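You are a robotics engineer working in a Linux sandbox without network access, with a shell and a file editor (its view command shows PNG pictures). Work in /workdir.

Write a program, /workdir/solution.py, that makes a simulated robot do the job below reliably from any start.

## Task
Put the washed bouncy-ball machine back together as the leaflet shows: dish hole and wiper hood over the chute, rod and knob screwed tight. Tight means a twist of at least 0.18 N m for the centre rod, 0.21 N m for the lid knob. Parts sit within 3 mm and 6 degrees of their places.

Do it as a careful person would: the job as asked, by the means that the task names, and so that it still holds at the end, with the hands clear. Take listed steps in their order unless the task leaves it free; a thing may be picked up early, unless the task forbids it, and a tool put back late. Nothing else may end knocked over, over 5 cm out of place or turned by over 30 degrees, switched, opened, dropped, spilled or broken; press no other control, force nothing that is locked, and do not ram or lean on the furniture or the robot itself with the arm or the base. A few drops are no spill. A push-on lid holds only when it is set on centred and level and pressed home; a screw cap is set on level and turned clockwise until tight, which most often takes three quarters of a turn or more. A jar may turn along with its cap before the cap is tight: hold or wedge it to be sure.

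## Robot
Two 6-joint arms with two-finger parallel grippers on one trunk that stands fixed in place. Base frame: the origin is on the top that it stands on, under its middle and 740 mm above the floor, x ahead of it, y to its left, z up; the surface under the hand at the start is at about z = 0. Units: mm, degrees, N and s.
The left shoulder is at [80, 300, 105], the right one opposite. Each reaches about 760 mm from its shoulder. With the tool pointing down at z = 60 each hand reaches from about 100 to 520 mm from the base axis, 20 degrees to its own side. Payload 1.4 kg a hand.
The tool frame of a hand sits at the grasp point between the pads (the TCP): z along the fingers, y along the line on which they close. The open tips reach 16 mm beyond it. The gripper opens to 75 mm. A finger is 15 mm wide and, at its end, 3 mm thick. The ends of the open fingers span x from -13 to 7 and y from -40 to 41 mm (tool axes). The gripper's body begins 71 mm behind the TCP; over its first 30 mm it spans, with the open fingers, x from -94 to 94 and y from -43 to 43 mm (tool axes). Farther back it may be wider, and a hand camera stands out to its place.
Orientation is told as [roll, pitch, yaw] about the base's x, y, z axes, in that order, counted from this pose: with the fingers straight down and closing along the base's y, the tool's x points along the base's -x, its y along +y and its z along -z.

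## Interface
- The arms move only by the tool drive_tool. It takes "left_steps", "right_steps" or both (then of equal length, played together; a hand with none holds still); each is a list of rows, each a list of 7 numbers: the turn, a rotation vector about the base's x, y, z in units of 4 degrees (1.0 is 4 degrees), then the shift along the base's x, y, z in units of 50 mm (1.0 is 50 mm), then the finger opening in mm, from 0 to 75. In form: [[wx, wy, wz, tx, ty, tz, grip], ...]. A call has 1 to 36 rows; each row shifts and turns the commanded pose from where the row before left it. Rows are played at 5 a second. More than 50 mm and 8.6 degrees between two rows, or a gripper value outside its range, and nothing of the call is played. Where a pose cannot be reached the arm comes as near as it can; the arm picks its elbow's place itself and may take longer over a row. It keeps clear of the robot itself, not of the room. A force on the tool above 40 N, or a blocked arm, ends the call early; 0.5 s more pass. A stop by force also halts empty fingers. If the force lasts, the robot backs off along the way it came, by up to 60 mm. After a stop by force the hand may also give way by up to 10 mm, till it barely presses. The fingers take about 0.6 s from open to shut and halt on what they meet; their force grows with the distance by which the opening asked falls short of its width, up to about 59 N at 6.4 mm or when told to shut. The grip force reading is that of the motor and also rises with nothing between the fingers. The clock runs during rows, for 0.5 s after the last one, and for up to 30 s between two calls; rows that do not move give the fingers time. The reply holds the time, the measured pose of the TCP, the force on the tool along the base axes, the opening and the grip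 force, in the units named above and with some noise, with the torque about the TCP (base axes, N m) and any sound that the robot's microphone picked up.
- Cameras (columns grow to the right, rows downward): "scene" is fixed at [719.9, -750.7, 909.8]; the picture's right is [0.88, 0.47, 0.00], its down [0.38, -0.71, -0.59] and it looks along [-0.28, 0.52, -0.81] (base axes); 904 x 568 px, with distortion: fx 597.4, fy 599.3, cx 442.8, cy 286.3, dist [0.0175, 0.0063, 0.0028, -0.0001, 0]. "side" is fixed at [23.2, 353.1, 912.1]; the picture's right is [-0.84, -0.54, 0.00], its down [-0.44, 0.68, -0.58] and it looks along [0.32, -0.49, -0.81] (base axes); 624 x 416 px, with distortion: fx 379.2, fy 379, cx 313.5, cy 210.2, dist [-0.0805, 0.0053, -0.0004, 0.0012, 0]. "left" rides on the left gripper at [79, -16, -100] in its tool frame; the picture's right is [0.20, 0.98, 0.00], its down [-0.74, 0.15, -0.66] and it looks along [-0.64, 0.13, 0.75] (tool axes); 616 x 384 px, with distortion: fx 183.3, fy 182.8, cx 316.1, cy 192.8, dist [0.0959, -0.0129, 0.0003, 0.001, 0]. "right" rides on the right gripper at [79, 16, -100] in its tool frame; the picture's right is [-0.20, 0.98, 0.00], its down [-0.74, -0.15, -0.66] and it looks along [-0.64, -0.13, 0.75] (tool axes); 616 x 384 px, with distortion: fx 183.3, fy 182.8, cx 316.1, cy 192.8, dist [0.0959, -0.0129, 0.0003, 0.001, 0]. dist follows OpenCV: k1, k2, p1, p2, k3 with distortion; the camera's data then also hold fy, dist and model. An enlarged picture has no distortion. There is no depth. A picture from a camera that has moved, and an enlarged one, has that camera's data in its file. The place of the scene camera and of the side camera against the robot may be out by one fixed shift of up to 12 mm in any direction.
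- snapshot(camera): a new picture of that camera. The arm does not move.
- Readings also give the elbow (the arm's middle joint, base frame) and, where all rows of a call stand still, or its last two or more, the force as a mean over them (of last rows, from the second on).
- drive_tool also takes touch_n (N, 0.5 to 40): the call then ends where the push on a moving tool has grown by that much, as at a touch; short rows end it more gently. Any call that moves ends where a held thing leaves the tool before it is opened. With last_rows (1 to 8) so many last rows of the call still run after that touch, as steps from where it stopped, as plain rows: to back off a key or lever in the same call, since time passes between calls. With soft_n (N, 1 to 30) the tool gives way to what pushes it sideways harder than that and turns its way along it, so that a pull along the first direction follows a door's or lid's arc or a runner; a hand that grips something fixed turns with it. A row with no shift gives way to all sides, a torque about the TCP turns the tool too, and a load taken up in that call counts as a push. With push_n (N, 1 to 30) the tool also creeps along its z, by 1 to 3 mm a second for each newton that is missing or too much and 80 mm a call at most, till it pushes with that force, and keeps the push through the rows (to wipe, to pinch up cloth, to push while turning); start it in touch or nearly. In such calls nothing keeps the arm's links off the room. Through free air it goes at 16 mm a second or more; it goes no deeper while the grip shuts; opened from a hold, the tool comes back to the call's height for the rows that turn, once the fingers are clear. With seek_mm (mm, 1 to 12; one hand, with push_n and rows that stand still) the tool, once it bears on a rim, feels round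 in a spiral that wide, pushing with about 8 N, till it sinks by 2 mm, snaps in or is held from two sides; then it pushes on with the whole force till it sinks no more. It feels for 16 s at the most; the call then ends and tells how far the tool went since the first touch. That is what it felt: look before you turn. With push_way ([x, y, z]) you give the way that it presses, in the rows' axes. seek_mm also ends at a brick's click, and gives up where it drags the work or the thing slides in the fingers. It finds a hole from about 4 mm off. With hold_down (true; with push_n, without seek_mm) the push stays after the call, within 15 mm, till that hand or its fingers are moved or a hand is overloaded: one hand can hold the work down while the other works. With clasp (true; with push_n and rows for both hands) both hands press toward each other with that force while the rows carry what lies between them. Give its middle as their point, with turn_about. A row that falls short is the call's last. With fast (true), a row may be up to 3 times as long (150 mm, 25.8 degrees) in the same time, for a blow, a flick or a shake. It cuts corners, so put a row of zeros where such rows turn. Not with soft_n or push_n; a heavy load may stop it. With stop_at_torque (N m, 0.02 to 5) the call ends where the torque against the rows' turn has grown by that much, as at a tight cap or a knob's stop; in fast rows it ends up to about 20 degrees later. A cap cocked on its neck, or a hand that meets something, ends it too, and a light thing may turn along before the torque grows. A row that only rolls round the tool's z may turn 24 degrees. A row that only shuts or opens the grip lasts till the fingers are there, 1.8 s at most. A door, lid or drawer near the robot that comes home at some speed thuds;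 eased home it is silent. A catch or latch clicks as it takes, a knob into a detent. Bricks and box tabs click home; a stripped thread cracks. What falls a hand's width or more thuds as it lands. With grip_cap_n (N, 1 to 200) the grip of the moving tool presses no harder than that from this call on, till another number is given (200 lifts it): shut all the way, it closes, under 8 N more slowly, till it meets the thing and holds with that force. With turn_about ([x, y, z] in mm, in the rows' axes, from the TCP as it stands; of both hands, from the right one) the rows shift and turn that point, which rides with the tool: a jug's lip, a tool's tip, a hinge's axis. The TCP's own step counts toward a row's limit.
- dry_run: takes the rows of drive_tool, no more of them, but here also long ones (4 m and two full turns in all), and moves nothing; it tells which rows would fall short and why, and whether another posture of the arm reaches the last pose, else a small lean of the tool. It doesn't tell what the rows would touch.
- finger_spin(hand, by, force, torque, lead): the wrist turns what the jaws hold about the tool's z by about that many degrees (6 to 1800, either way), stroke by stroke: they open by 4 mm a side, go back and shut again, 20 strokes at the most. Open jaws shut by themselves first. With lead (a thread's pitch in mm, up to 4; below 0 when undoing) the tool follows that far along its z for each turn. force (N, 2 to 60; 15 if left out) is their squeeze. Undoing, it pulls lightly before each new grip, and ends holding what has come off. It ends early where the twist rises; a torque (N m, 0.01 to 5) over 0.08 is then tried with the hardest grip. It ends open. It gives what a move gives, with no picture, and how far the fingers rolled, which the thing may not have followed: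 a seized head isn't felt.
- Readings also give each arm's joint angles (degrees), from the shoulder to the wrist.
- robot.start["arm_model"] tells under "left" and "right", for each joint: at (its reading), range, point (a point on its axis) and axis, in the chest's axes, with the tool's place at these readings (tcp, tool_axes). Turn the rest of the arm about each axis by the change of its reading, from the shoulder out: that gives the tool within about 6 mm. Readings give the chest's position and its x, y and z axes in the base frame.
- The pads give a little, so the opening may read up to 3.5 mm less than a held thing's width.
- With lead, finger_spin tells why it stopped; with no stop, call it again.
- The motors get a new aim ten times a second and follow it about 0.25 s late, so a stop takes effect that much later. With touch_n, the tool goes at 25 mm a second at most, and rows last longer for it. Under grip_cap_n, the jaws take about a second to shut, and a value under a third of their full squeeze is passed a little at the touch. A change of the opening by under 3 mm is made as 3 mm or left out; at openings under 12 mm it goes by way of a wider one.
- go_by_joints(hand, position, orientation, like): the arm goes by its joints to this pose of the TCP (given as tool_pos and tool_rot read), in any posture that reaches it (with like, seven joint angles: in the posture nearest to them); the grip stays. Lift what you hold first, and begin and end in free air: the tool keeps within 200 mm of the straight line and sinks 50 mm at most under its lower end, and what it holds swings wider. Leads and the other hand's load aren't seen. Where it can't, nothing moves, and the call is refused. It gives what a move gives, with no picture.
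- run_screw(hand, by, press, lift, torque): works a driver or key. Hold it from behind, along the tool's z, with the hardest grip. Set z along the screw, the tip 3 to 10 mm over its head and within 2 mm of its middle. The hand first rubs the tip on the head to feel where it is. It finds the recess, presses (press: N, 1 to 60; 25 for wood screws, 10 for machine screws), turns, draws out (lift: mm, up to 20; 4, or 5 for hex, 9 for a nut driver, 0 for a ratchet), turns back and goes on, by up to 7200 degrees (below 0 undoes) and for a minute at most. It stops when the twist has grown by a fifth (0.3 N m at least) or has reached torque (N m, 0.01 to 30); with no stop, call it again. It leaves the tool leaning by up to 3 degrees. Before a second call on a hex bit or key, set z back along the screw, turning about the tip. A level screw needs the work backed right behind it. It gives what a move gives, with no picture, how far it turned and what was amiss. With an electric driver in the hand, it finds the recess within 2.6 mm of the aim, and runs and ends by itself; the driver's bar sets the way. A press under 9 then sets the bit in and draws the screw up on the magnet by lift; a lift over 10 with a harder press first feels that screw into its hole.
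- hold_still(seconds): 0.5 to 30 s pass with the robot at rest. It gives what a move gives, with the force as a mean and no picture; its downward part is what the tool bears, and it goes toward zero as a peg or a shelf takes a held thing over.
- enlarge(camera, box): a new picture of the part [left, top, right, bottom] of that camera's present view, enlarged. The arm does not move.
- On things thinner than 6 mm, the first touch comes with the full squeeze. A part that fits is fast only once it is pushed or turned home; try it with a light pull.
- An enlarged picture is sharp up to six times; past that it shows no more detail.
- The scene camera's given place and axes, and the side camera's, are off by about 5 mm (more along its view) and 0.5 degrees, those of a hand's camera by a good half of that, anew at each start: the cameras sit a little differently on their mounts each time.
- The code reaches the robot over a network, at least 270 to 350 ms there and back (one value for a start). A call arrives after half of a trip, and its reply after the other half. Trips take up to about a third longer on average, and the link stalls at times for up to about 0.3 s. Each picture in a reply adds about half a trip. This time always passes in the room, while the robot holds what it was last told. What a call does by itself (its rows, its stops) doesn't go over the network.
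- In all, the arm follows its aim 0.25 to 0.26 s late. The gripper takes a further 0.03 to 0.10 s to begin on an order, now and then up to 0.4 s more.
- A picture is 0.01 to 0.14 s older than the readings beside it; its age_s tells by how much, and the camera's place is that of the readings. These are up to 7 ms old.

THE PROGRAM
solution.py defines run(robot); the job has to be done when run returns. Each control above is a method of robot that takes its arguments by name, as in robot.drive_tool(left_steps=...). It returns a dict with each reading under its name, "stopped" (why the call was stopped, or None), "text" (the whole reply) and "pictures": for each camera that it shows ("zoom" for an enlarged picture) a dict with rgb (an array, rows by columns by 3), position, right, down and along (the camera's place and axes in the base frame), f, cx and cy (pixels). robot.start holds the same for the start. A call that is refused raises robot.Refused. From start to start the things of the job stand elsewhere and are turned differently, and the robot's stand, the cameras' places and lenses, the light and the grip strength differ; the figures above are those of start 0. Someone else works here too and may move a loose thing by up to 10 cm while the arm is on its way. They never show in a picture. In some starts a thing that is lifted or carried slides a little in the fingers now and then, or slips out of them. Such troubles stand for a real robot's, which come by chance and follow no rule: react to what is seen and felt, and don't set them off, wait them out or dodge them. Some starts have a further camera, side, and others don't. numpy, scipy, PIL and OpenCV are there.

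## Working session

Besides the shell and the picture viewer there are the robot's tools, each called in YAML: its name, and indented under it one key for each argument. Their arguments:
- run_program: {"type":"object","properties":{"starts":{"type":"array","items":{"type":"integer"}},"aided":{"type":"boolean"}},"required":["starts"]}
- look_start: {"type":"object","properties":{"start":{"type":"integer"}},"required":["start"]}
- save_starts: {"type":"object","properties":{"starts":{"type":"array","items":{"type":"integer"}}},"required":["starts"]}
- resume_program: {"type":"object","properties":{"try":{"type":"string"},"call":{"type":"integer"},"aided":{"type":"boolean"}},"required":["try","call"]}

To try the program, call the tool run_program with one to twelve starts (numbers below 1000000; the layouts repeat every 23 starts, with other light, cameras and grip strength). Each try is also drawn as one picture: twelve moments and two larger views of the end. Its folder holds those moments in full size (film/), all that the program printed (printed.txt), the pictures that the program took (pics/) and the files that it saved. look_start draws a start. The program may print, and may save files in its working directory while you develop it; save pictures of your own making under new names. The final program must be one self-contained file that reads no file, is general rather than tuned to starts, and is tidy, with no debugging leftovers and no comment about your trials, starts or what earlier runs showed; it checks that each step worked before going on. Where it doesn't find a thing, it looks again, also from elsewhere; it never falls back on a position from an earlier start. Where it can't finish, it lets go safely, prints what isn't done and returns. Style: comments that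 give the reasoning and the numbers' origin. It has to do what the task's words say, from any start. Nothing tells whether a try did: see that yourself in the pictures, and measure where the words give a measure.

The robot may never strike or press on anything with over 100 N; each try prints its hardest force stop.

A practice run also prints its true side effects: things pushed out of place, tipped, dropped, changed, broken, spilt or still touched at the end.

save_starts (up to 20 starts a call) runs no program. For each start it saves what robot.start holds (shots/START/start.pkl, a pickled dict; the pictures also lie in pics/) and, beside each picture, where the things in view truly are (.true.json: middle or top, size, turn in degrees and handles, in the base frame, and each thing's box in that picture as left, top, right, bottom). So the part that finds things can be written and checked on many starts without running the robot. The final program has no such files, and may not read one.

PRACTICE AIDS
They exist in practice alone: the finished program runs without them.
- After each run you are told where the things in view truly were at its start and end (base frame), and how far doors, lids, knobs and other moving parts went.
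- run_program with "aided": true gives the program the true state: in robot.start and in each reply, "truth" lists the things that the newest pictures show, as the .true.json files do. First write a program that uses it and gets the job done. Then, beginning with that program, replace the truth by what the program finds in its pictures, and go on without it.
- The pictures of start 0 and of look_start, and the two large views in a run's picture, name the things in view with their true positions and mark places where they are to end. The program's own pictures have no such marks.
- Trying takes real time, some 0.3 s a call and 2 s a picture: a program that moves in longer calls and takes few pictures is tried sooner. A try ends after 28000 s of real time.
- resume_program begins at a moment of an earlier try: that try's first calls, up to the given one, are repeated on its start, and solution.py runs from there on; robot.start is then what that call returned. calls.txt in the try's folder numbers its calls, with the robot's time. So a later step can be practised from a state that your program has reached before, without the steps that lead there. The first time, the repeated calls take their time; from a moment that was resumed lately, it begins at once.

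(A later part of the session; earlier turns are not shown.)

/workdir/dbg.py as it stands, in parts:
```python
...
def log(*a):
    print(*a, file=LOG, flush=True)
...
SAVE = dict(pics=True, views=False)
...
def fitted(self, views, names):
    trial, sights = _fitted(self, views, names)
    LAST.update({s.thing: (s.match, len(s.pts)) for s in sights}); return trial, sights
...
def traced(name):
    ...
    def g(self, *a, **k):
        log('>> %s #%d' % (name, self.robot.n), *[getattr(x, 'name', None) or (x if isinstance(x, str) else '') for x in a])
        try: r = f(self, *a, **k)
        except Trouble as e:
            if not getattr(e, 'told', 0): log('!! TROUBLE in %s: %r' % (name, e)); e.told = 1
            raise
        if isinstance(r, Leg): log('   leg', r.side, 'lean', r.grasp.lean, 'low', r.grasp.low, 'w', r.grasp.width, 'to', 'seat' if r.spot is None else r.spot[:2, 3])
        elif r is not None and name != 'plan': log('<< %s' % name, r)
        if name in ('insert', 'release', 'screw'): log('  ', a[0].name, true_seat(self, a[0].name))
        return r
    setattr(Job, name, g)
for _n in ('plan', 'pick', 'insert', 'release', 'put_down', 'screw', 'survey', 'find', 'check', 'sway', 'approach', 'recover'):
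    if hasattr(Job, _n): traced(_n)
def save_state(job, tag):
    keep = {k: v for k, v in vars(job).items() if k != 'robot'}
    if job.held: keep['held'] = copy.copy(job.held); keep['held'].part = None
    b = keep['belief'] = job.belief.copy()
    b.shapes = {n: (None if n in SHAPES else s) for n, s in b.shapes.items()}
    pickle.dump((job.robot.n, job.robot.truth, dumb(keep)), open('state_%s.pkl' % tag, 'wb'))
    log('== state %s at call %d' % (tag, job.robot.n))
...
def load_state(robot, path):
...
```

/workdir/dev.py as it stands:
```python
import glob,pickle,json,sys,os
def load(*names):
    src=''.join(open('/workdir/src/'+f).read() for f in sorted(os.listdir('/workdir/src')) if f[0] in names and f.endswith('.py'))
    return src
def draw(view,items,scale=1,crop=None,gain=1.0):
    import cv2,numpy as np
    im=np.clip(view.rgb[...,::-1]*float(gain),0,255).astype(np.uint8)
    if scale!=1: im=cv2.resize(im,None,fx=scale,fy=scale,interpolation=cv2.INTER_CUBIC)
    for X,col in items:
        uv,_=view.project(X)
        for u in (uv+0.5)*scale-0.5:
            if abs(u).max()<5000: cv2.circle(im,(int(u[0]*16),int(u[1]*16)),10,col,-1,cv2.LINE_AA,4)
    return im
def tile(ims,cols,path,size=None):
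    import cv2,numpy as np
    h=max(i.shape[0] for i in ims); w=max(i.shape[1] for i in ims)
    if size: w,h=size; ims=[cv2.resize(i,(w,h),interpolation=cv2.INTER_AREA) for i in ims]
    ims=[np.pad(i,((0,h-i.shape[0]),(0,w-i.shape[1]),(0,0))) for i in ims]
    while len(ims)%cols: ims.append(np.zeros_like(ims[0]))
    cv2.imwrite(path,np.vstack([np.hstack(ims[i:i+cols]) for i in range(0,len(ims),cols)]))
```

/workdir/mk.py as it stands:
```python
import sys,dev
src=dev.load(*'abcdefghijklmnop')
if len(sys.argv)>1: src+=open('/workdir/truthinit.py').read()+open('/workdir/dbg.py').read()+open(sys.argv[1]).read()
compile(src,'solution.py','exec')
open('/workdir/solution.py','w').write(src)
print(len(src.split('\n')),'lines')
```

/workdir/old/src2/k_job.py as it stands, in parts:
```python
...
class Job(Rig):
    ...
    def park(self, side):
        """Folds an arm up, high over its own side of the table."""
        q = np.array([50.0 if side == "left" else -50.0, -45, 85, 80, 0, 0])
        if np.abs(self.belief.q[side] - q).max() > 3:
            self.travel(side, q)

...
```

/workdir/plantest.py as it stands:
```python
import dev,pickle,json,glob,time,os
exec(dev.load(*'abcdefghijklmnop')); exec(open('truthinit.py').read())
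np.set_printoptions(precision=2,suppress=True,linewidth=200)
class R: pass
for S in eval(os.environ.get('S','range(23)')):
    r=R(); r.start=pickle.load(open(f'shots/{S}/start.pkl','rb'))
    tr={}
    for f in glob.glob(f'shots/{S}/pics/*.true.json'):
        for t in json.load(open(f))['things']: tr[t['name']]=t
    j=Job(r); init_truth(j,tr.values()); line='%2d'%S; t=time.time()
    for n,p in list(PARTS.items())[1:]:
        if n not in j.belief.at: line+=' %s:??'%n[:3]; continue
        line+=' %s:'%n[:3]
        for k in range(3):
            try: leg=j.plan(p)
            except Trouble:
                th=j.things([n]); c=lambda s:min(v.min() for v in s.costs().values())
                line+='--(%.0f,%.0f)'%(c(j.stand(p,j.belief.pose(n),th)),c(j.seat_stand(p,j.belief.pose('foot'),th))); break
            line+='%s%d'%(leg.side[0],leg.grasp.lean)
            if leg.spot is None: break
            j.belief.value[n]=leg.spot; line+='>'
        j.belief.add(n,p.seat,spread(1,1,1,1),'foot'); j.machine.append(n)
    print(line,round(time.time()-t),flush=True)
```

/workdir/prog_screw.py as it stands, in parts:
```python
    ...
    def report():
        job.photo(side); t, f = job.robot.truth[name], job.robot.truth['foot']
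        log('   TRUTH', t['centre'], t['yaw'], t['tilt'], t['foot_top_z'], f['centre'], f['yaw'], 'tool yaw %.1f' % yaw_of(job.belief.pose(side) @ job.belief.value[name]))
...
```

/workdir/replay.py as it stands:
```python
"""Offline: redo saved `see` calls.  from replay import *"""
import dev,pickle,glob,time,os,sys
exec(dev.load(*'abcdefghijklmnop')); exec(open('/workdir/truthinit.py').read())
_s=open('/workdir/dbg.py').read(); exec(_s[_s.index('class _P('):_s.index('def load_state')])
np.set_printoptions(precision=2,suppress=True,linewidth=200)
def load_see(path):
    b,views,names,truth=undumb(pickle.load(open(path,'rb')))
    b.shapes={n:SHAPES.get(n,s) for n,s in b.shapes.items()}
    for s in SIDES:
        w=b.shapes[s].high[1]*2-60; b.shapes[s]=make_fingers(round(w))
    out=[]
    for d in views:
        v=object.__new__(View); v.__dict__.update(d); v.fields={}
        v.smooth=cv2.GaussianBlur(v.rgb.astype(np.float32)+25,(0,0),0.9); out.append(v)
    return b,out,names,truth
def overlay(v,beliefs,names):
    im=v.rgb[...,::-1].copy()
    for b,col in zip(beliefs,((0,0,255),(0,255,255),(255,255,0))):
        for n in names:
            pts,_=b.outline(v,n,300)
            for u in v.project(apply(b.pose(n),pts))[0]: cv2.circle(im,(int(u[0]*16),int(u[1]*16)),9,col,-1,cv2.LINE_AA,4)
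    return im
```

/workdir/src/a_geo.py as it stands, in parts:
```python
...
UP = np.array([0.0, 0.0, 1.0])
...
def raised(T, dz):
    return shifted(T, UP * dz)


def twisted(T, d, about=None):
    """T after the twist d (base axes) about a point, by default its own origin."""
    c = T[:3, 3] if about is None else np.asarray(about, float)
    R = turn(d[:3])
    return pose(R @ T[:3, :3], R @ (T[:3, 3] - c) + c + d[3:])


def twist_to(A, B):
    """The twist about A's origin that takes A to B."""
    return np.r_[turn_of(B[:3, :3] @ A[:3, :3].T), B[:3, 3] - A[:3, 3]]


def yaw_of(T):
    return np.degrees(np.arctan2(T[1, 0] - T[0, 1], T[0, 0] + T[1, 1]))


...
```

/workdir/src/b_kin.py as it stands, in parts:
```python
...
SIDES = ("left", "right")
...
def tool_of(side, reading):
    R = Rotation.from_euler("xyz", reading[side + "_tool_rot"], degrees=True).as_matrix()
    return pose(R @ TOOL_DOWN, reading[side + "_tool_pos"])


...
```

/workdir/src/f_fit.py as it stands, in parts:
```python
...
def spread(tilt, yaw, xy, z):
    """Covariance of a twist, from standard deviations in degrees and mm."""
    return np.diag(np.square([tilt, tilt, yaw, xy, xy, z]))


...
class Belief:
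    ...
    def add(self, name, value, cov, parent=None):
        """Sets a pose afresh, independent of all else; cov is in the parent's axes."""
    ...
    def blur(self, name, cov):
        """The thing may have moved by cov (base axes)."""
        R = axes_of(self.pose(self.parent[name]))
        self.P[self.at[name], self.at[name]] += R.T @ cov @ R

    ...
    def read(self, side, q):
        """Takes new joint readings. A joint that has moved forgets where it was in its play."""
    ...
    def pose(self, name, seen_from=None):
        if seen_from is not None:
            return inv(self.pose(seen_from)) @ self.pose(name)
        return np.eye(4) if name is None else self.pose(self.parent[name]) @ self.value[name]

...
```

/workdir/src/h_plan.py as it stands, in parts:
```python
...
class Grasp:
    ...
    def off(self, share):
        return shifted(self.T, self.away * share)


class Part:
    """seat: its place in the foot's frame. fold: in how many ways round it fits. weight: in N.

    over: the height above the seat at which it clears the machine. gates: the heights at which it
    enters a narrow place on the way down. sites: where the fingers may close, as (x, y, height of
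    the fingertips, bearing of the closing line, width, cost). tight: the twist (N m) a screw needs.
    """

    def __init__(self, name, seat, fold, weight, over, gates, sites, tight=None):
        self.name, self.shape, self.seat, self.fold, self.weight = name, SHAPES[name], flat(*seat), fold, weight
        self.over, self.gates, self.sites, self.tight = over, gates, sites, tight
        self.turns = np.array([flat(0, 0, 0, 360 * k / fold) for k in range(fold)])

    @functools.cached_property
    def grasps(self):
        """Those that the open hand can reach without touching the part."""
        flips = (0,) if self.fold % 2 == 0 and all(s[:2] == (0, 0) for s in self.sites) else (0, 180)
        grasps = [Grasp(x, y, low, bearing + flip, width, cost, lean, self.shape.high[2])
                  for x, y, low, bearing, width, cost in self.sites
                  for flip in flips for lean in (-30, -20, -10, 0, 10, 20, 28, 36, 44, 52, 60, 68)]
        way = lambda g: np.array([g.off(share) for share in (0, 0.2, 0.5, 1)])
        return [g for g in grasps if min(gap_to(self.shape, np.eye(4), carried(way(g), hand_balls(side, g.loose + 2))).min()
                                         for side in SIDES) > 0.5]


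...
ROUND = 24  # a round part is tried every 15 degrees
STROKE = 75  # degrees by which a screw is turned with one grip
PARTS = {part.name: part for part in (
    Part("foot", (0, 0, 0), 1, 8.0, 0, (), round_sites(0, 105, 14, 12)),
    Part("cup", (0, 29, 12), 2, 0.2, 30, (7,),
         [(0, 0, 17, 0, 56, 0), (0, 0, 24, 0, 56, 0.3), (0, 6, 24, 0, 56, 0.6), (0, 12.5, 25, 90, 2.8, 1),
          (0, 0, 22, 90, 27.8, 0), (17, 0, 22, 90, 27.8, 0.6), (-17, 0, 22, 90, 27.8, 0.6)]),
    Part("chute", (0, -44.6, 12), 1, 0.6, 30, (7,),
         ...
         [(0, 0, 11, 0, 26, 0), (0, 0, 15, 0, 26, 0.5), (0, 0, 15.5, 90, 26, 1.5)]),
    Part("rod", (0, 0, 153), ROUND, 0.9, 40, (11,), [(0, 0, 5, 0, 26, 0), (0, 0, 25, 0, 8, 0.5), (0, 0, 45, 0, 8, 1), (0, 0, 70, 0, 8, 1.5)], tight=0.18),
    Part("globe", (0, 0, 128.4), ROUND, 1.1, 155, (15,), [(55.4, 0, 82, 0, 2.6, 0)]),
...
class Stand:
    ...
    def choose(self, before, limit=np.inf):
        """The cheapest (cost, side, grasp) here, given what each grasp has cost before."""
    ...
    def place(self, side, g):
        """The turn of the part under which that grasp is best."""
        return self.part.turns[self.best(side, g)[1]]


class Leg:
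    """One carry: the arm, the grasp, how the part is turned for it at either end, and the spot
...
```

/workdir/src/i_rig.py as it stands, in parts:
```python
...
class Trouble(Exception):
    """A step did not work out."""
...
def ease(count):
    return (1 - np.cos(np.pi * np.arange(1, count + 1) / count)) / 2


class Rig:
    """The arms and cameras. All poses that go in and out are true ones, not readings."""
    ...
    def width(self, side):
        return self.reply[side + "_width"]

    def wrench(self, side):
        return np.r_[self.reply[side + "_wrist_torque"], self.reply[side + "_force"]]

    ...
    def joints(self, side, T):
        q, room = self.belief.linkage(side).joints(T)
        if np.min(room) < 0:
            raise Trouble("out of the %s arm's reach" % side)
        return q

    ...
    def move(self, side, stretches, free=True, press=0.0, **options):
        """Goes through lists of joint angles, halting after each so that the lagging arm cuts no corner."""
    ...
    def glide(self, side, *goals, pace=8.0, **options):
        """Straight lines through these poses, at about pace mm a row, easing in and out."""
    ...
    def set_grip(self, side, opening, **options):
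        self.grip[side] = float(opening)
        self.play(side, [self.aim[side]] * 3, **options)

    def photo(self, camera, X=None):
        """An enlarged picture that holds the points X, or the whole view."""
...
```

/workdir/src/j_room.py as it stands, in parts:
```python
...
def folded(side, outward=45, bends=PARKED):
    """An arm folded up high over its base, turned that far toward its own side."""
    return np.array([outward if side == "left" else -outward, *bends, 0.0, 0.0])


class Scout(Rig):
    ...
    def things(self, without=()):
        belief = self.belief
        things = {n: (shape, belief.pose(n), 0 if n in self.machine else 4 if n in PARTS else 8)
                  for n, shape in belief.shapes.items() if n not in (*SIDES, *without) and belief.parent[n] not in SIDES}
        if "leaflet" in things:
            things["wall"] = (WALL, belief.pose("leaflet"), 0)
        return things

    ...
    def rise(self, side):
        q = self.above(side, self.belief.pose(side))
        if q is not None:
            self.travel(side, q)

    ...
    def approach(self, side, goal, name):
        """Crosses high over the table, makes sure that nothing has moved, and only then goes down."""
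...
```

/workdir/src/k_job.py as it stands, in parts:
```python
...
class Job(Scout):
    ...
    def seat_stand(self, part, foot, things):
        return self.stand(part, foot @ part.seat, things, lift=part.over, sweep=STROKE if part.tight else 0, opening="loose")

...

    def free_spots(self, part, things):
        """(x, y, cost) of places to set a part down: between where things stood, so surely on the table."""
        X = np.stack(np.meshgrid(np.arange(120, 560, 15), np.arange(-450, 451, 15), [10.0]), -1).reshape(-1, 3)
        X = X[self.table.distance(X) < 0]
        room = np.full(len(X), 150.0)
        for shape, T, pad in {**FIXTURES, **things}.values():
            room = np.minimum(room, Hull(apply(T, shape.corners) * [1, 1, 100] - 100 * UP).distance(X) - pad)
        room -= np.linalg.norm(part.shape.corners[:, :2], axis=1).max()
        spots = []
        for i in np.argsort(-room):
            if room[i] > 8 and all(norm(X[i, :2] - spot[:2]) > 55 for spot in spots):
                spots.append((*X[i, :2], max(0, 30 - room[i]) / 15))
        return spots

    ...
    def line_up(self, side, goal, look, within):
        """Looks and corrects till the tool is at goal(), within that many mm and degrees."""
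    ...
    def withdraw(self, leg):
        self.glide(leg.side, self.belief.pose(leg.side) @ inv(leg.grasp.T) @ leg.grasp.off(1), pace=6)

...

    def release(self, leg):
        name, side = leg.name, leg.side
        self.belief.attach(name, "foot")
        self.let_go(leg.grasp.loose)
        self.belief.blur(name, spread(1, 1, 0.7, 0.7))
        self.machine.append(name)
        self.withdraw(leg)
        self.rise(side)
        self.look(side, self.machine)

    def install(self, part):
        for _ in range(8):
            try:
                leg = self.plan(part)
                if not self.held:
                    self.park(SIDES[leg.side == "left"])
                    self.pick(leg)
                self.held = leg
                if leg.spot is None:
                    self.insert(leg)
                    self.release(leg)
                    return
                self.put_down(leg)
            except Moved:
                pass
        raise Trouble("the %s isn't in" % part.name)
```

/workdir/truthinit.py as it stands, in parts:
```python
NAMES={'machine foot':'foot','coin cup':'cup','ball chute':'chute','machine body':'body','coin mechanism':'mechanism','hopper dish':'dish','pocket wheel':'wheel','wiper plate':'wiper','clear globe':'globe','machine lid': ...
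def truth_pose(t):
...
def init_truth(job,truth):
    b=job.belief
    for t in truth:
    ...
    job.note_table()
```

View /workdir/runs/020_start16/film.png

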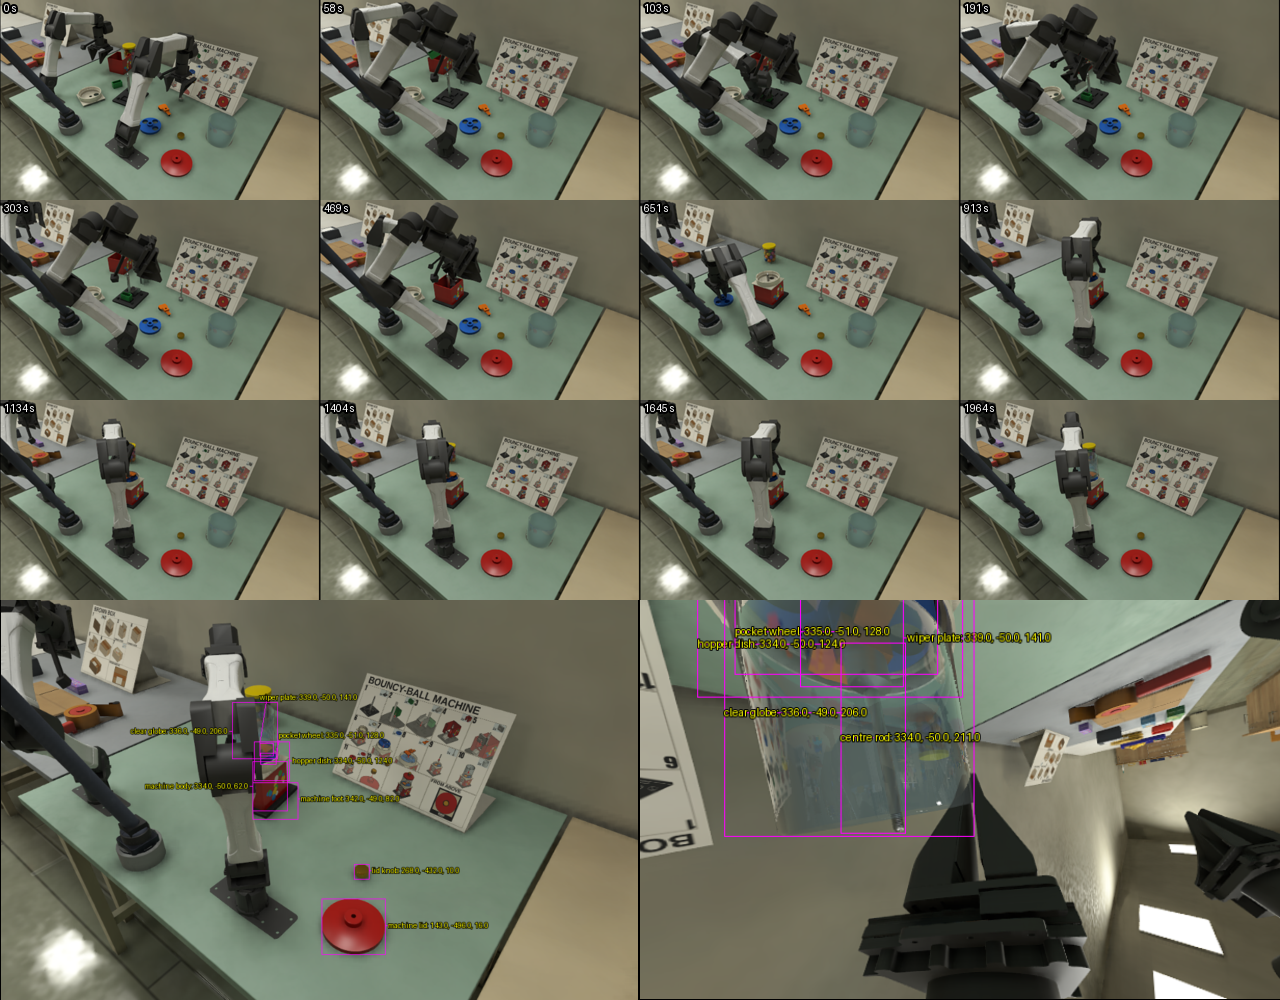

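```bash
cd /workdir
python3 - <<'E'
p='src/h_plan.py'; s=open(p).read()
s=s.replace('''    the fingertips, bearing of the closing line, width, cost). tight: the twist (N m) a screw needs.
    """

    def __init__(self, name, seat, fold, weight, over, gates, sites, tight=None):''','''    the fingertips, bearing of the closing line, width, cost). A screw's seat is where its thread
    begins; thread is how far it goes down from there, and tight the twist (N m) that it needs.
    """

    def __init__(self, name, seat, fold, weight, over, gates, sites, thread=0.0, tight=None):''')
s=s.replace("self.over, self.gates, self.sites, self.tight = over, gates, sites, tight","self.over, self.gates, self.sites, self.thread, self.tight = over, gates, sites, thread, tight")
s=s.replace("for lean in (-30, -20, -10, 0, 10, 20, 28, 36, 44, 52, 60, 68)]","for lean in (-30, -20, -10, 0, 10, 20, 28, 36, 44, 52, 60, 68, 76, 84)]")
s=s.replace("STROKE = 75  # degrees by which a screw is turned with one grip","FIRST_TURN = 30  # degrees by which a screw is turned into its thread before it is let go")
a=s.index('    Part("rod"'); b=s.index(')}',a)
s=s[:a]+'''    Part("rod", (0, 0, 159.5), ROUND, 0.9, 34, (4.5,),
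         [(0, 0, 4, 0, 26, 0), (0, 0, 25, 0, 8, 0.5), (0, 0, 45, 0, 8, 1), (0, 0, 70, 0, 8, 1.5)], 6.5, 0.18),
    Part("globe", (0, 0, 131), ROUND, 1.1, 152, (12,), [(55, 0, 82, 0, 4, 0)]),
    Part("lid", (0, 0, 226), ROUND, 1.0, 62, (42, 6), [(0, 0, 20.5, 0, 36, 0)]),
    Part("knob", (0, 0, 263.5), ROUND, 0.5, 34, (4.5,), [(0, 0, 7, 0, 31.4, 0)], 5.5, 0.21),
'''+s[b:]
open(p,'w').write(s)
p='src/k_job.py'; s=open(p).read()
s=s.replace("sweep=STROKE if part.tight else 0","sweep=FIRST_TURN if part.tight else 0")
s=s.replace('''    def free_spots(self''','''    def plan_screw(self, part):
        """The grip for turning a screw, and the longest stroke that it allows. On a thin shaft the pads would slip."""
        own = {side: np.array([g.cost + self.shunned.get((part.name, side, i), 0) if g.width > 20 else np.inf
                               for i, g in enumerate(part.grasps)]) for side in SIDES}
        T, ways = raised(self.belief.pose("foot") @ part.seat, -part.thread), []
        for sweep in (120, 90, 65, 45, 30):
            stand = self.stand(part, T, self.things([part.name]), lift=part.thread, sweep=sweep)
            best = stand.choose(own)
            if best:
                ways.append((best[0] + 200 / sweep, sweep, Leg(part, *best[1:], stand.place(*best[1:]), None, None)))
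        if not ways:
            raise Trouble("no grip can turn the " + part.name)
        return min(ways, key=lambda way: way[:2])[1:]

    def free_spots(self''')
s=s.replace('''    def release(self, leg):
        name, side = leg.name, leg.side
''','''    def swing(self, side, T, axis, start, end, **options):
        """Turns the tool pose T clockwise about an upright axis, from one angle to the other."""
        angles = start + (end - start) * ease(int(abs(end - start) / 4) + 3)
        return self.move(side, [self.joints(side, np.array([twisted(T, np.r_[-a * UP, 0, 0, 0], axis) for a in angles]))],
                         free=False, **options)

    def tighten(self, part):
        name = part.name
        sweep, leg = self.plan_screw(part)
        side, grasp = leg.side, leg.grasp
        axis = lambda: self.belief.pose(name)[:3, 3]
        tool = lambda share=0: pose(self.belief.pose("foot")[:3, :3], axis()) @ leg.take @ grasp.off(share)

        def look():
            self.belief.blur(name, spread(0.05, 0, 0.05, 0.4))
            self.belief.blur("foot", spread(0.02, 0.5, 0.3, 0.02))
            if self.look(side, self.machine, axis() + 70 * np.vstack([np.eye(3), -np.eye(3)]))["foot"] is False:
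                raise Trouble("lost sight of the machine")

        self.park(SIDES[side == "left"])
        self.grip[side] = grasp.wide
        self.approach(side, lambda: tool(1), "foot")
        self.line_up(side, lambda: tool(1), look, 2.0)
        self.glide(side, tool(), pace=5)
        self.line_up(side, tool, look, 1.5)
        tights = 0
        for stroke in range(int(360 * (part.thread + 2) / sweep)):
            self.set_grip(side, 0)
            if abs(self.width(side) - grasp.width) > 4:
                raise Trouble("missed the " + name)
            twists = []
            marks = np.linspace(0, sweep, 5 if self.belief.value[name][2, 3] < part.seat[2, 3] - part.thread + 1.2 else 2)
            for a, b in zip(marks, marks[1:]):
                self.swing(side, tool(), axis(), a, b, stop_at_torque=0.7)
                twists.append(self.wrench(side)[2])
                if len(marks) > 2: self.report(name)
            self.set_grip(side, grasp.wide)
            self.swing(side, tool(), axis(), sweep, 0)
            look()
            self.report(name)
            tights += twists[-1] > 0.27
            if tights > 2:
                break
        self.withdraw(leg)
        self.rise(side)

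    def release(self, leg):
        name, side = leg.name, leg.side
        if leg.part.tight:
            self.swing(side, self.belief.pose(side), self.belief.pose(name)[:3, 3], 0, FIRST_TURN, press=leg.part.weight + 1)
''')
s=s.replace('''                    self.release(leg)
                    return''','''                    self.release(leg)
                    if part.tight:
                        self.tighten(part)
                    return''')
open(p,'w').write(s)
s=open('dbg.py').read()
s=s.replace("'put_down', 'screw',","'put_down', 'tighten', 'plan_screw',")
s=s.replace("        elif r is not None and name != 'plan'","        elif name == 'plan_screw': log('   sweep', r[0], r[1].side, 'lean', r[1].grasp.lean)\n        elif r is not None and name != 'plan'")
s=s.replace("def save_state(","""def report(job, name):
    job.photo('scene' if name not in job.robot.truth else [s for s in SIDES if np.abs(job.belief.q[s] - folded(s)).max() > 6][0]); t, f = job.robot.truth[name], job.robot.truth['foot']
    log('   TRUTH', t['centre'], t['yaw'], t['tilt'], t['foot_top_z'], f['centre'], f['yaw'], 'wiper', job.robot.truth['wiper']['yaw'], 'belief z %.1f' % job.belief.value[name][2, 3])
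Job.report = report
_play = Rig.play
def play(self, side, aims, **k):
    r = _play(self, side, aims, **k)
    if not r and SAVE.get('lag'): log('       lag', np.round(twist_to(self.aim[side], tool_of(side, self.reply)), 1))
    return r
Rig.play = play
def save_state(""")
open('dbg.py','w').write(s)
s=open('plantest.py').read()
s=s.replace("        j.belief.add(n,p.seat,spread(1,1,1,1),'foot'); j.machine.append(n)","""        j.belief.add(n,raised(p.seat,-p.thread),spread(1,1,1,1),'foot'); j.machine.append(n)
        if p.tight:
            try: sw,leg=j.plan_screw(p); line+='[%d%s%d]'%(sw,leg.side[0],leg.grasp.lean)
            except Trouble: line+='[--]'""").replace("for n,p in list(PARTS.items())[1:]:\n","for n,p in list(PARTS.items())[1:]:\n        if os.environ.get('N') and n not in os.environ['N']: j.belief.add(n,raised(p.seat,-p.thread),spread(1,1,1,1),'foot'); j.machine.append(n); continue\n")
open('plantest.py','w').write(s)
E
(N=rod,globe,lid,knob S='range(12)' python3 plantest.py > /tmp/a.txt &  N=rod,globe,lid,knob S='range(12,23)' python3 plantest.py > /tmp/b.txt; wait); cat /tmp/a.txt /tmp/b.txt
```

```text
 0 rod:r44[90r52] glo:r52 lid:r52 kno:r44[90l76] 1
 1 rod:l36[90r52] glo:r52 lid:r44 kno:l44[65l52] 1
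 2 rod:r36[120r52] glo:r52 lid:r44 kno:r44[90l60] 1
 3 rod:l44[120r60] glo:r10>l52 lid:l44 kno:l44[90l68] 1
 4 rod:r36[90r52] glo:r52 lid:r44 kno:r44[90r60] 1
 5 rod:r36[120l60] glo:r52 lid:r44 kno:r44[120l76] 0
 6 rod:r36[120r60] glo:r10>l52 lid:r52 kno:l44[90l60] 2
 7 rod:l36[90l52] glo:l52 lid:l52 kno:l44[90l76] 1
 8 rod:r36[90r52] glo:r52 lid:r44 kno:r44[90l76] 1
 9 rod:r36[120r60] glo:l52 lid:l52 kno:r52[120r76] 1
10 rod:r36[120r52] glo:r52 lid:r44 kno:r44[90l60] 1
11 rod:r36[90r52] glo:r52 lid:r44 kno:r44[90l76] 1
12 rod:r36[120r52] glo:r52 lid:r44 kno:r44[90r60] 1
13 rod:l44[65r84] glo:--(0,inf) lid:l52 kno:l52[30l60] 1
14 rod:r36[120l52] glo:r20>l52 lid:l52 kno:l44[90l60] 2
15 rod:r36[90r52] glo:--(inf,1) lid:r44 kno:r44[90l76] 2
16 rod:r36[120r52] glo:r52 lid:r44 kno:r44[90l60] 1
17 rod:r36[120l52] glo:r52 lid:r44 kno:l44[90l60] 1
18 rod:r36[90r52] glo:r52 lid:r52 kno:r44[65r52] 1
19 rod:r36[90l52] glo:r52 lid:r44 kno:r44[90l68] 1
20 rod:r36[120l52] glo:r52 lid:r44 kno:r52[90l60] 1
21 rod:r36[90l52] glo:r52 lid:r44 kno:r44[90l68] 1
22 rod:l36[90l52] glo:l52 lid:l44 kno:l44[90r76] 1
```

```bash
cd /workdir; cp prog_head.py prog_screw.py; cat >> prog_screw.py <<'E'

def run(robot):
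    SAVE['views'] = True; SAVE['lag'] = True
    job = load_state(robot, '/workdir/runs/017_start16/state_wiper.pkl')
    try:
        for name in ('rod', 'globe', 'lid', 'knob'):
            job.install(PARTS[name]); save_state(job, name)
    except Exception:
        log(traceback.format_exc()); print('ERR', traceback.format_exc()[-150:])
E
python3 mk.py prog_screw.py
```

```text
1891 lines
```

resume_program:
  try: "017_start16"
  call: 381
  aided: true

```text
start 16: the program ran to its end; ended at 1524 s after 271 calls; force stops 0; side effects: none; picture: runs/021_start16/film.png
truly, at the start (base frame, mm): machine foot middle [344.0, -49.0, 82.0], turned 100.0 degrees; coin cup middle [375.0, 96.0, 18.0], turned -21.0 degrees; ball chute middle [555.0, 93.0, 17.0], turned 143.0 degrees; machine body middle [538.0, 237.0, 50.0], turned 103.0 degrees; coin mechanism middle [516.0, -1.0, 27.0], turned 152.0 degrees; hopper dish middle [205.0, 129.0, 19.0], turned 72.0 degrees; pocket wheel middle [234.0, -283.0, 12.0], turned -94.0 degrees; wiper plate middle [369.0, -270.0, 12.0], turned 156.0 degrees; clear globe middle [370.0, -565.0, 50.0], turned -109.0 degrees; machine lid middle [143.0, -496.0, 16.0], turned 43.0 degrees; centre rod middle [498.0, -279.0, 58.0], turned -87.0 degrees; lid knob middle [268.0, -432.0, 10.0], turned -95.0 degrees; ball machine leaflet middle [644.0, -347.0, 133.0], turned -92.0 degrees; sealed jar of bouncy balls middle [670.0, 280.0, 61.0], turned -90.0 degrees
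truly, at the end (base frame, mm): machine foot middle [343.0, -48.0, 82.0], turned 99.0 degrees; ball chute middle [380.0, -42.0, 29.0], turned 100.0 degrees; machine body middle [335.0, -49.0, 62.0], turned 99.0 degrees; coin mechanism middle [389.0, -40.0, 83.0], turned 99.0 degrees; hopper dish middle [335.0, -49.0, 124.0], turned 99.0 degrees; pocket wheel middle [336.0, -49.0, 128.0], turned 99.0 degrees; wiper plate middle [340.0, -49.0, 141.0], turned 94.0 degrees; clear globe middle [370.0, -565.0, 50.0], turned -109.0 degrees; machine lid middle [143.0, -496.0, 16.0], turned 43.0 degrees; centre rod middle [335.0, -50.0, 211.0], turned 165.0 degrees; lid knob middle [268.0, -432.0, 10.0], turned -95.0 degrees; ball machine leaflet middle [644.0, -347.0, 133.0], turned -92.0 degrees; red toy fish middle [320.0, -965.0, 20.0], turned -65.0 degrees
ERR look()
    ~~~~^^
  File "solution.py", line 1512, in look
    raise Trouble("lost sight of the " + name)
<run_path>.Trouble: lost sight of the globe
```

```bash
cd /workdir; L=runs/021_start16/log.txt; grep -A3 ">> tighten" $L | cut -c1-200; sed -n '/>> tighten/,/== state rod/p' $L | grep -v "TEXT" | sed -e 's/ [a-z]*? 0.00.0;//g' > /tmp/x.txt; sed -n '18,34p' /tmp/x.txt | cut -c1-170; echo ...; grep "TRUTH\|stop_at" /tmp/x.txt | tail -52 | sed -e "s/{'stop_at_torque': 0.7}//; s/\[33.*0\] \(-*[0-9.]*\) 0 /\1 /" | cut -c1-110 | paste - - | cut -c1-200; sed -n '/>> plan.*globe/,/TROUBLE/p' $L | grep see | cut -c1-200
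```

```text
>> tighten #416 rod
>> plan_screw #416 rod
   sweep 120 right lean 52
>> approach #416 right  foot
  #426 t916 driv r n11  [337.0, -48.0, 182.6] F [1.0, -0.1, 0.2] M [0.03, 0.02, -0.01] w 44.1  
       lag [-0.1  0.2 -0.   1.9  0.6 -2.2]
 see #427 right 0.4s foot 0.00/0 err[ 0.  1. -0.] yaw-0.4 tilt0.1/0.0; dish 0.77/200; whee 0.85/149; wipe 0.85/355; rod 0.77/148 
  #428 t919 driv r n3  [338.1, -47.8, 182.6] F [2.5, 0.5, 1.6] M [-0.1, 0.18, 0.02] w 24.5  
       lag [ 0.  -0.1 -0.1  3.   0.8 -2.2]
  #429 t927 driv r n34 {'stop_at_torque': 0.7} [328.3, -41.3, 181.4] F [0.6, -1.7, 0.4] M [0.01, -0.07, 0.02] w 24.5  
       lag [-0.4 -0.5 -0.3  5.5 -3.  -0.9]
  #430 t928 driv r n3  [328.2, -40.9, 180.7] F [0.6, 0.6, 0.9] M [-0.07, -0.04, 0.0] w 44.5  
       lag [-0.2 -0.5 -0.2  5.4 -2.6 -1.6]
  #431 t936 driv r n34  [338.9, -50.7, 180.7] F [-1.9, 0.9, 0.0] M [0.0, -0.03, -0.02] w 44.5  
       lag [-0.1 -0.1 -0.1  1.7 -0.4 -2.4]
 see #432 right 0.3s foot 0.00/0 err[ 0.1  0.8 -0. ] yaw-0.4 tilt0.1/0.0; dish 0.76/200; whee 0.83/144; wipe 0.83/343; rod 0.80/149 
   TRUTH [336.0, -50.0, 217.0] -138.0 0 [159.0, 274.0] [344.0, -48.0, 82.0] 100.0 wiper 100.0 belief z 159.2
  #434 t939 driv r n3  [339.2, -50.7, 180.7] F [-2.2, -0.4, 0.4] M [0.07, -0.06, -0.03] w 24.9  
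       lag [-0.2 -0.2  0.   2.  -0.4 -2.4]
  #435 t947 driv r n34 {'stop_at_torque': 0.7} [326.5, -40.8, 179.9] F [2.1, -1.8, -0.5] M [-0.09, 0.05, 0.05] w 24.9  
       lag [ 0.1  0.3  0.4  3.1 -1.6 -1.8]
...
  #566 t1326 driv r n11  [328.9, -49.8, 180.2] F [1.5, 0.6, 0.6] M [-0.12, 0.14, 0.08] w 24.9  	   TRUTH 169.0 [153.0, 268.0] [344.0, -48.0, 82.0] 100.0 wiper 94.0 belief z 153.3
  #568 t1330 driv r n11  [328.4, -44.6, 178.9] F [1.7, -2.0, -2.5] M [0.12, -0.03, 0.41] w 24.3  	   TRUTH 165.0 [153.0, 268.0] [344.0, -48.0, 82.0] 100.0 wiper 94.0 belief z 153.3
  #570 t1335 driv r n11  [326.3, -40.9, 175.5] F [0.1, -1.4, 0.2] M [-0.02, 0.11, 0.2] w 25.1  	   TRUTH 165.0 [153.0, 268.0] [344.0, -48.0, 82.0] 100.0 wiper 94.0 belief z 153.3
   TRUTH 165.0 [153.0, 268.0] [344.0, -48.0, 82.0] 100.0 wiper 94.0 belief z 153.2	  #577 t1351 driv r n11  [334.9, -49.7, 180.7] F [3.2, 0.7, 0.7] M [-0.04, 0.06, 0.24] w 25.1  
   TRUTH 165.0 [153.0, 268.0] [344.0, -48.0, 82.0] 100.0 wiper 94.0 belief z 153.2	  #579 t1356 driv r n11  [332.9, -46.0, 181.7] F [2.9, 0.2, -2.6] M [0.09, 0.03, 0.55] w 24.9  
   TRUTH 165.0 [153.0, 268.0] [344.0, -48.0, 82.0] 100.0 wiper 94.0 belief z 153.2	  #581 t1360 driv r n11  [326.1, -45.1, 180.4] F [0.1, -2.9, -0.1] M [-0.04, 0.04, 0.42] w 24.5  
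   TRUTH 165.0 [153.0, 268.0] [344.0, -48.0, 82.0] 100.0 wiper 94.0 belief z 153.2	  #583 t1364 driv r n11  [325.5, -40.5, 177.0] F [0.4, -2.8, 0.3] M [0.12, 0.05, 0.24] w 25.1  
   TRUTH 165.0 [153.0, 268.0] [344.0, -48.0, 82.0] 100.0 wiper 94.0 belief z 153.2	   TRUTH 165.0 [153.0, 268.0] [344.0, -48.0, 82.0] 100.0 wiper 94.0 belief z 153.1
  #590 t1380 driv r n11  [334.2, -50.6, 180.2] F [2.3, 0.6, 1.0] M [0.0, 0.11, 0.28] w 25.1  	   TRUTH 165.0 [153.0, 268.0] [344.0, -48.0, 82.0] 100.0 wiper 94.0 belief z 153.1
  #592 t1385 driv r n11  [333.3, -45.6, 181.3] F [3.4, -1.1, -2.6] M [0.03, 0.07, 0.61] w 24.9  	   TRUTH 165.0 [153.0, 268.0] [344.0, -48.0, 82.0] 99.0 wiper 94.0 belief z 153.1
  #594 t1389 driv r n11  [325.7, -45.1, 179.6] F [1.7, -2.5, -2.4] M [0.07, 0.04, 0.47] w 24.5  	   TRUTH 165.0 [153.0, 268.0] [344.0, -48.0, 82.0] 99.0 wiper 94.0 belief z 153.1
  #596 t1393 driv r n11  [325.8, -40.8, 176.2] F [-0.1, -3.4, 0.3] M [0.1, -0.1, 0.24] w 24.9  	   TRUTH 165.0 [153.0, 268.0] [344.0, -48.0, 82.0] 99.0 wiper 94.0 belief z 153.1
   TRUTH 165.0 [153.0, 268.0] [344.0, -48.0, 82.0] 99.0 wiper 94.0 belief z 153.1	  #603 t1410 driv r n11  [334.5, -50.7, 179.3] F [2.4, 0.2, -0.5] M [-0.01, 0.06, 0.16] w 25.1  
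   TRUTH 165.0 [153.0, 268.0] [344.0, -48.0, 82.0] 99.0 wiper 94.0 belief z 153.1	  #605 t1415 driv r n11  [330.7, -48.1, 180.5] F [2.7, -1.7, -2.2] M [0.01, 0.1, 0.57] w 24.9  
   TRUTH 165.0 [153.0, 268.0] [343.0, -48.0, 82.0] 99.0 wiper 94.0 belief z 153.1	  #607 t1418 driv r n11  [325.2, -45.1, 179.0] F [-0.4, -2.6, -0.4] M [0.08, 0.0, 0.39] w 24.5  
   TRUTH 165.0 [153.0, 268.0] [343.0, -48.0, 82.0] 99.0 wiper 94.0 belief z 153.1	  #609 t1423 driv r n11  [326.2, -41.3, 175.5] F [-0.9, -4.5, -0.1] M [0.1, -0.05, 0.24] w 24.9  
   TRUTH 165.0 [153.0, 268.0] [343.0, -48.0, 82.0] 99.0 wiper 94.0 belief z 153.1	   TRUTH 165.0 [153.0, 268.0] [343.0, -48.0, 82.0] 99.0 wiper 94.0 belief z 153.1
  #616 t1439 driv r n11  [334.6, -49.4, 178.0] F [3.2, 0.3, 0.6] M [0.12, -0.06, 0.3] w 25.1  	   TRUTH 165.0 [153.0, 268.0] [343.0, -48.0, 82.0] 99.0 wiper 94.0 belief z 153.1
  #618 t1444 driv r n11  [332.7, -46.3, 179.0] F [3.2, -0.5, -2.7] M [0.03, -0.09, 0.48] w 24.9  	   TRUTH 165.0 [153.0, 268.0] [343.0, -48.0, 82.0] 99.0 wiper 94.0 belief z 153.1
  #620 t1447 driv r n11  [329.9, -44.0, 177.6] F [2.1, -1.3, -1.9] M [0.13, -0.02, 0.41] w 24.3  	   TRUTH 165.0 [153.0, 268.0] [343.0, -48.0, 82.0] 99.0 wiper 94.0 belief z 153.1
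  #622 t1451 driv r n11  [327.6, -41.1, 174.6] F [2.2, -3.4, 0.0] M [0.02, 0.0, 0.3] w 25.1  	   TRUTH 165.0 [153.0, 268.0] [343.0, -48.0, 82.0] 99.0 wiper 94.0 belief z 153.1
   TRUTH 165.0 [153.0, 268.0] [343.0, -48.0, 82.0] 99.0 wiper 94.0 belief z 153.1	  #629 t1467 driv r n11  [333.6, -51.3, 179.1] F [1.8, -0.9, 1.2] M [0.01, 0.11, 0.28] w 25.1  
   TRUTH 165.0 [153.0, 268.0] [343.0, -48.0, 82.0] 99.0 wiper 94.0 belief z 153.1	  #631 t1472 driv r n11  [332.2, -46.3, 180.3] F [2.7, -0.6, -1.1] M [0.11, -0.02, 0.58] w 24.9  
   TRUTH 165.0 [153.0, 268.0] [343.0, -48.0, 82.0] 99.0 wiper 94.0 belief z 153.1	  #633 t1476 driv r n11  [324.3, -45.1, 178.7] F [0.6, -3.9, -0.5] M [0.21, 0.06, 0.45] w 24.5  
   TRUTH 165.0 [153.0, 268.0] [343.0, -48.0, 82.0] 99.0 wiper 94.0 belief z 153.1	  #635 t1480 driv r n11  [324.7, -40.6, 175.6] F [0.7, -1.7, 0.4] M [0.03, 0.08, 0.22] w 24.9  
   TRUTH 165.0 [153.0, 268.0] [343.0, -48.0, 82.0] 99.0 wiper 94.0 belief z 153.1	   TRUTH 165.0 [153.0, 268.0] [343.0, -48.0, 82.0] 99.0 wiper 94.0 belief z 153.0
 see #645 right 0.2s glob 0.55/700 err[-0.9 -0.9 -0. ] yaw0.0 tilt0.1/0.0 
 see #646 right 0.2s  
 see #648 right 0.2s glob 0.52/718 err[-0.9 -0.8 -0. ] yaw0.0 tilt0.1/0.0 
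 see #650 right 0.3s glob 0.53/822 err[-0.7 -0.8 -0. ] yaw0.0 tilt0.1/0.0 
 see #652 right 0.2s glob!! 0.46/815 err[-0.7 -0.8 -0. ] yaw0.0 tilt0.1/0.0 
```

```bash
cd /workdir; grep "TRUTH\|stop_at" /tmp/x.txt | sed -e "s/{'stop_at_torque': 0.7}//; s/\[33.*0\] \(-*[0-9.]*\) 0 /\1 /" | awk '/driv/{ for(i=1;i<=NF;i++) if($i=="M") printf "%s M%s ", $5, $(i+3)} /TRUTH/{printf "y%s z%s w%s\n",$2,$NF,$(NF-3)}' | head -42 | paste - - -
```

```text
n34 M0.02] y-138.0 z159.2 w100.0	n34 M0.05] y102.0 z158.9 w100.0	n34 M0.05] y-17.0 z158.5 w100.0
n34 M0.01] y-137.0 z158.2 w100.0	n34 M0.07] y102.0 z157.8 w100.0	n34 M-0.03] y-17.0 z157.5 w100.0
n34 M0.0] y-137.0 z157.1 w100.0	n34 M0.01] y103.0 z156.8 w100.0	n34 M0.02] y-17.0 z156.5 w100.0
n34 M0.04] y-136.0 z156.1 w100.0	n34 M0.08] y103.0 z155.8 w100.0	n34 M0.0] y-16.0 z155.4 w100.0
n34 M0.06] y-135.0 z155.1 w100.0	n34 M0.01] y104.0 z154.8 w100.0	n34 M0.08] y-13.0 z154.5 w100.0
n34 M0.11] y-133.0 z154.1 w100.0	n11 M0.08] y-163.0 z154.1 w100.0	n11 M0.06] y167.0 z154.1 w100.0
n11 M0.05] y137.0 z154.1 w100.0	n11 M0.06] y106.0 z154.1 w100.0	y106.0 z153.8 w100.0
n11 M0.09] y78.0 z153.8 w100.0	n11 M0.09] y48.0 z153.8 w100.0	n11 M0.12] y18.0 z153.8 w99.0
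n11 M0.03] y-11.0 z153.8 w98.0	y-11.0 z153.4 w98.0	n11 M0.02] y-41.0 z153.4 w97.0
n11 M0.08] y-70.0 z153.4 w95.0	n11 M0.17] y-101.0 z153.4 w94.0	n11 M0.03] y-131.0 z153.4 w94.0
y-131.0 z153.3 w94.0	n11 M0.08] y-161.0 z153.3 w94.0	n11 M0.08] y169.0 z153.3 w94.0
n11 M0.41] y165.0 z153.3 w94.0	n11 M0.2] y165.0 z153.3 w94.0	y165.0 z153.2 w94.0
n11 M0.24] y165.0 z153.2 w94.0	n11 M0.55] y165.0 z153.2 w94.0	n11 M0.42] y165.0 z153.2 w94.0
n11 M0.24] y165.0 z153.2 w94.0	y165.0 z153.1 w94.0	n11 M0.28] y165.0 z153.1 w94.0
```

```bash
cd /workdir; grep -c heard runs/021_start16/log.txt; grep -h "heard" runs/0*/log.txt | sed 's/.*heard/heard/' | sort | uniq -c; cat > /tmp/t.py <<'E'
from replay import *
fs=sorted(glob.glob('runs/021_start16/v/*.pkl'))
for f in fs[8:12]+fs[-12:-5]:
    b,(v,),names,truth=load_see(f)
    if 'wiper' not in names: continue
    b.blur('wiper',spread(.3,4,.4,.3)); b.blur('wheel',spread(.1,2,.3,.1))
    t,ss=b.fitted([v],names)
    print(f[-8:],[(n,round(yaw_of(t.value[n]),1),t.value[n][:3,3]) for n in ('dish','wheel','wiper')],[round(s.match,2) for s in ss if s.thing=='wiper'],truth['wiper']['yaw'],truth['foot']['yaw'])
E
python3 - < /tmp/t.py; ls runs/021_start16/o | tail -12 | xargs
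```

```text
0
      1 heard: thud
0401.pkl [('dish', np.float64(0.1), array([  0.65,   0.71, 105.21])), ('wheel', np.float64(0.2), array([  0.17,  -0.12, 117.15])), ('wiper', np.float64(0.3), array([  0.03,   0.92, 130.85]))] [0.87] 100.0 100.0
0403.pkl [('dish', np.float64(0.1), array([  0.7 ,   0.7 , 105.21])), ('wheel', np.float64(0.3), array([  0.24,  -0.14, 117.12])), ('wiper', np.float64(0.4), array([  0.14,   1.04, 131.01]))] [0.83] 100.0 100.0
0405.pkl [('dish', np.float64(0.1), array([  0.72,   0.7 , 105.21])), ('wheel', np.float64(0.1), array([  0.23,  -0.22, 117.13])), ('wiper', np.float64(0.2), array([  0.12,   0.97, 131.  ]))] [0.84] 100.0 100.0
0410.pkl [('dish', np.float64(0.1), array([  0.71,   0.73, 105.2 ])), ('wheel', np.float64(0.1), array([  0.23,  -0.22, 117.12])), ('wiper', np.float64(0.3), array([  0.1 ,   1.04, 131.02]))] [0.82] 100.0 100.0
0561.pkl [('dish', np.float64(0.3), array([  0.5 ,   0.94, 105.11])), ('wheel', np.float64(0.1), array([ -0.02,   0.12, 117.29])), ('wiper', np.float64(-4.9), array([  0.12,   0.1 , 130.55]))] [0.84] 94.0 100.0
0574.pkl [('dish', np.float64(0.4), array([  0.45,   0.88, 105.14])), ('wheel', np.float64(0.1), array([  0.04,   0.01, 117.31])), ('wiper', np.float64(-5.4), array([  0.07,   0.08, 130.47]))] [0.85] 94.0 100.0
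0587.pkl [('dish', np.float64(0.4), array([  0.46,   0.83, 105.16])), ('wheel', np.float64(0.1), array([ -0.01,   0.02, 117.34])), ('wiper', np.float64(-5.0), array([  0.14,   0.1 , 130.47]))] [0.86] 94.0 100.0
0600.pkl [('dish', np.float64(0.5), array([  0.54,   0.73, 105.17])), ('wheel', np.float64(0.1), array([ -0.01,  -0.05, 117.33])), ('wiper', np.float64(-4.8), array([  0.15,  -0.01, 130.46]))] [0.84] 94.0 99.0
0613.pkl [('dish', np.float64(0.6), array([  0.61,   0.69, 105.17])), ('wheel', np.float64(0.7), array([  0.32,  -0.14, 117.39])), ('wiper', np.float64(-4.5), array([  0.12,  -0.05, 130.47]))] [0.85] 94.0 99.0
0626.pkl [('dish', np.float64(0.6), array([  0.6 ,   0.67, 105.17])), ('wheel', np.float64(0.5), array([  0.24,  -0.18, 117.36])), ('wiper', np.float64(-4.4), array([  0.03,  -0.03, 130.49]))] [0.86] 94.0 99.0
0639.pkl [('dish', np.float64(0.7), array([  0.64,   0.68, 105.17])), ('wheel', np.float64(0.8), array([  0.23,  -0.12, 117.36])), ('wiper', np.float64(-4.5), array([  0.06,   0.02, 130.45]))] [0.84] 94.0 99.0
0561.jpg 0574.jpg 0587.jpg 0600.jpg 0613.jpg 0626.jpg 0639.jpg 0645.jpg 0646.jpg 0648.jpg 0650.jpg 0652.jpg
```

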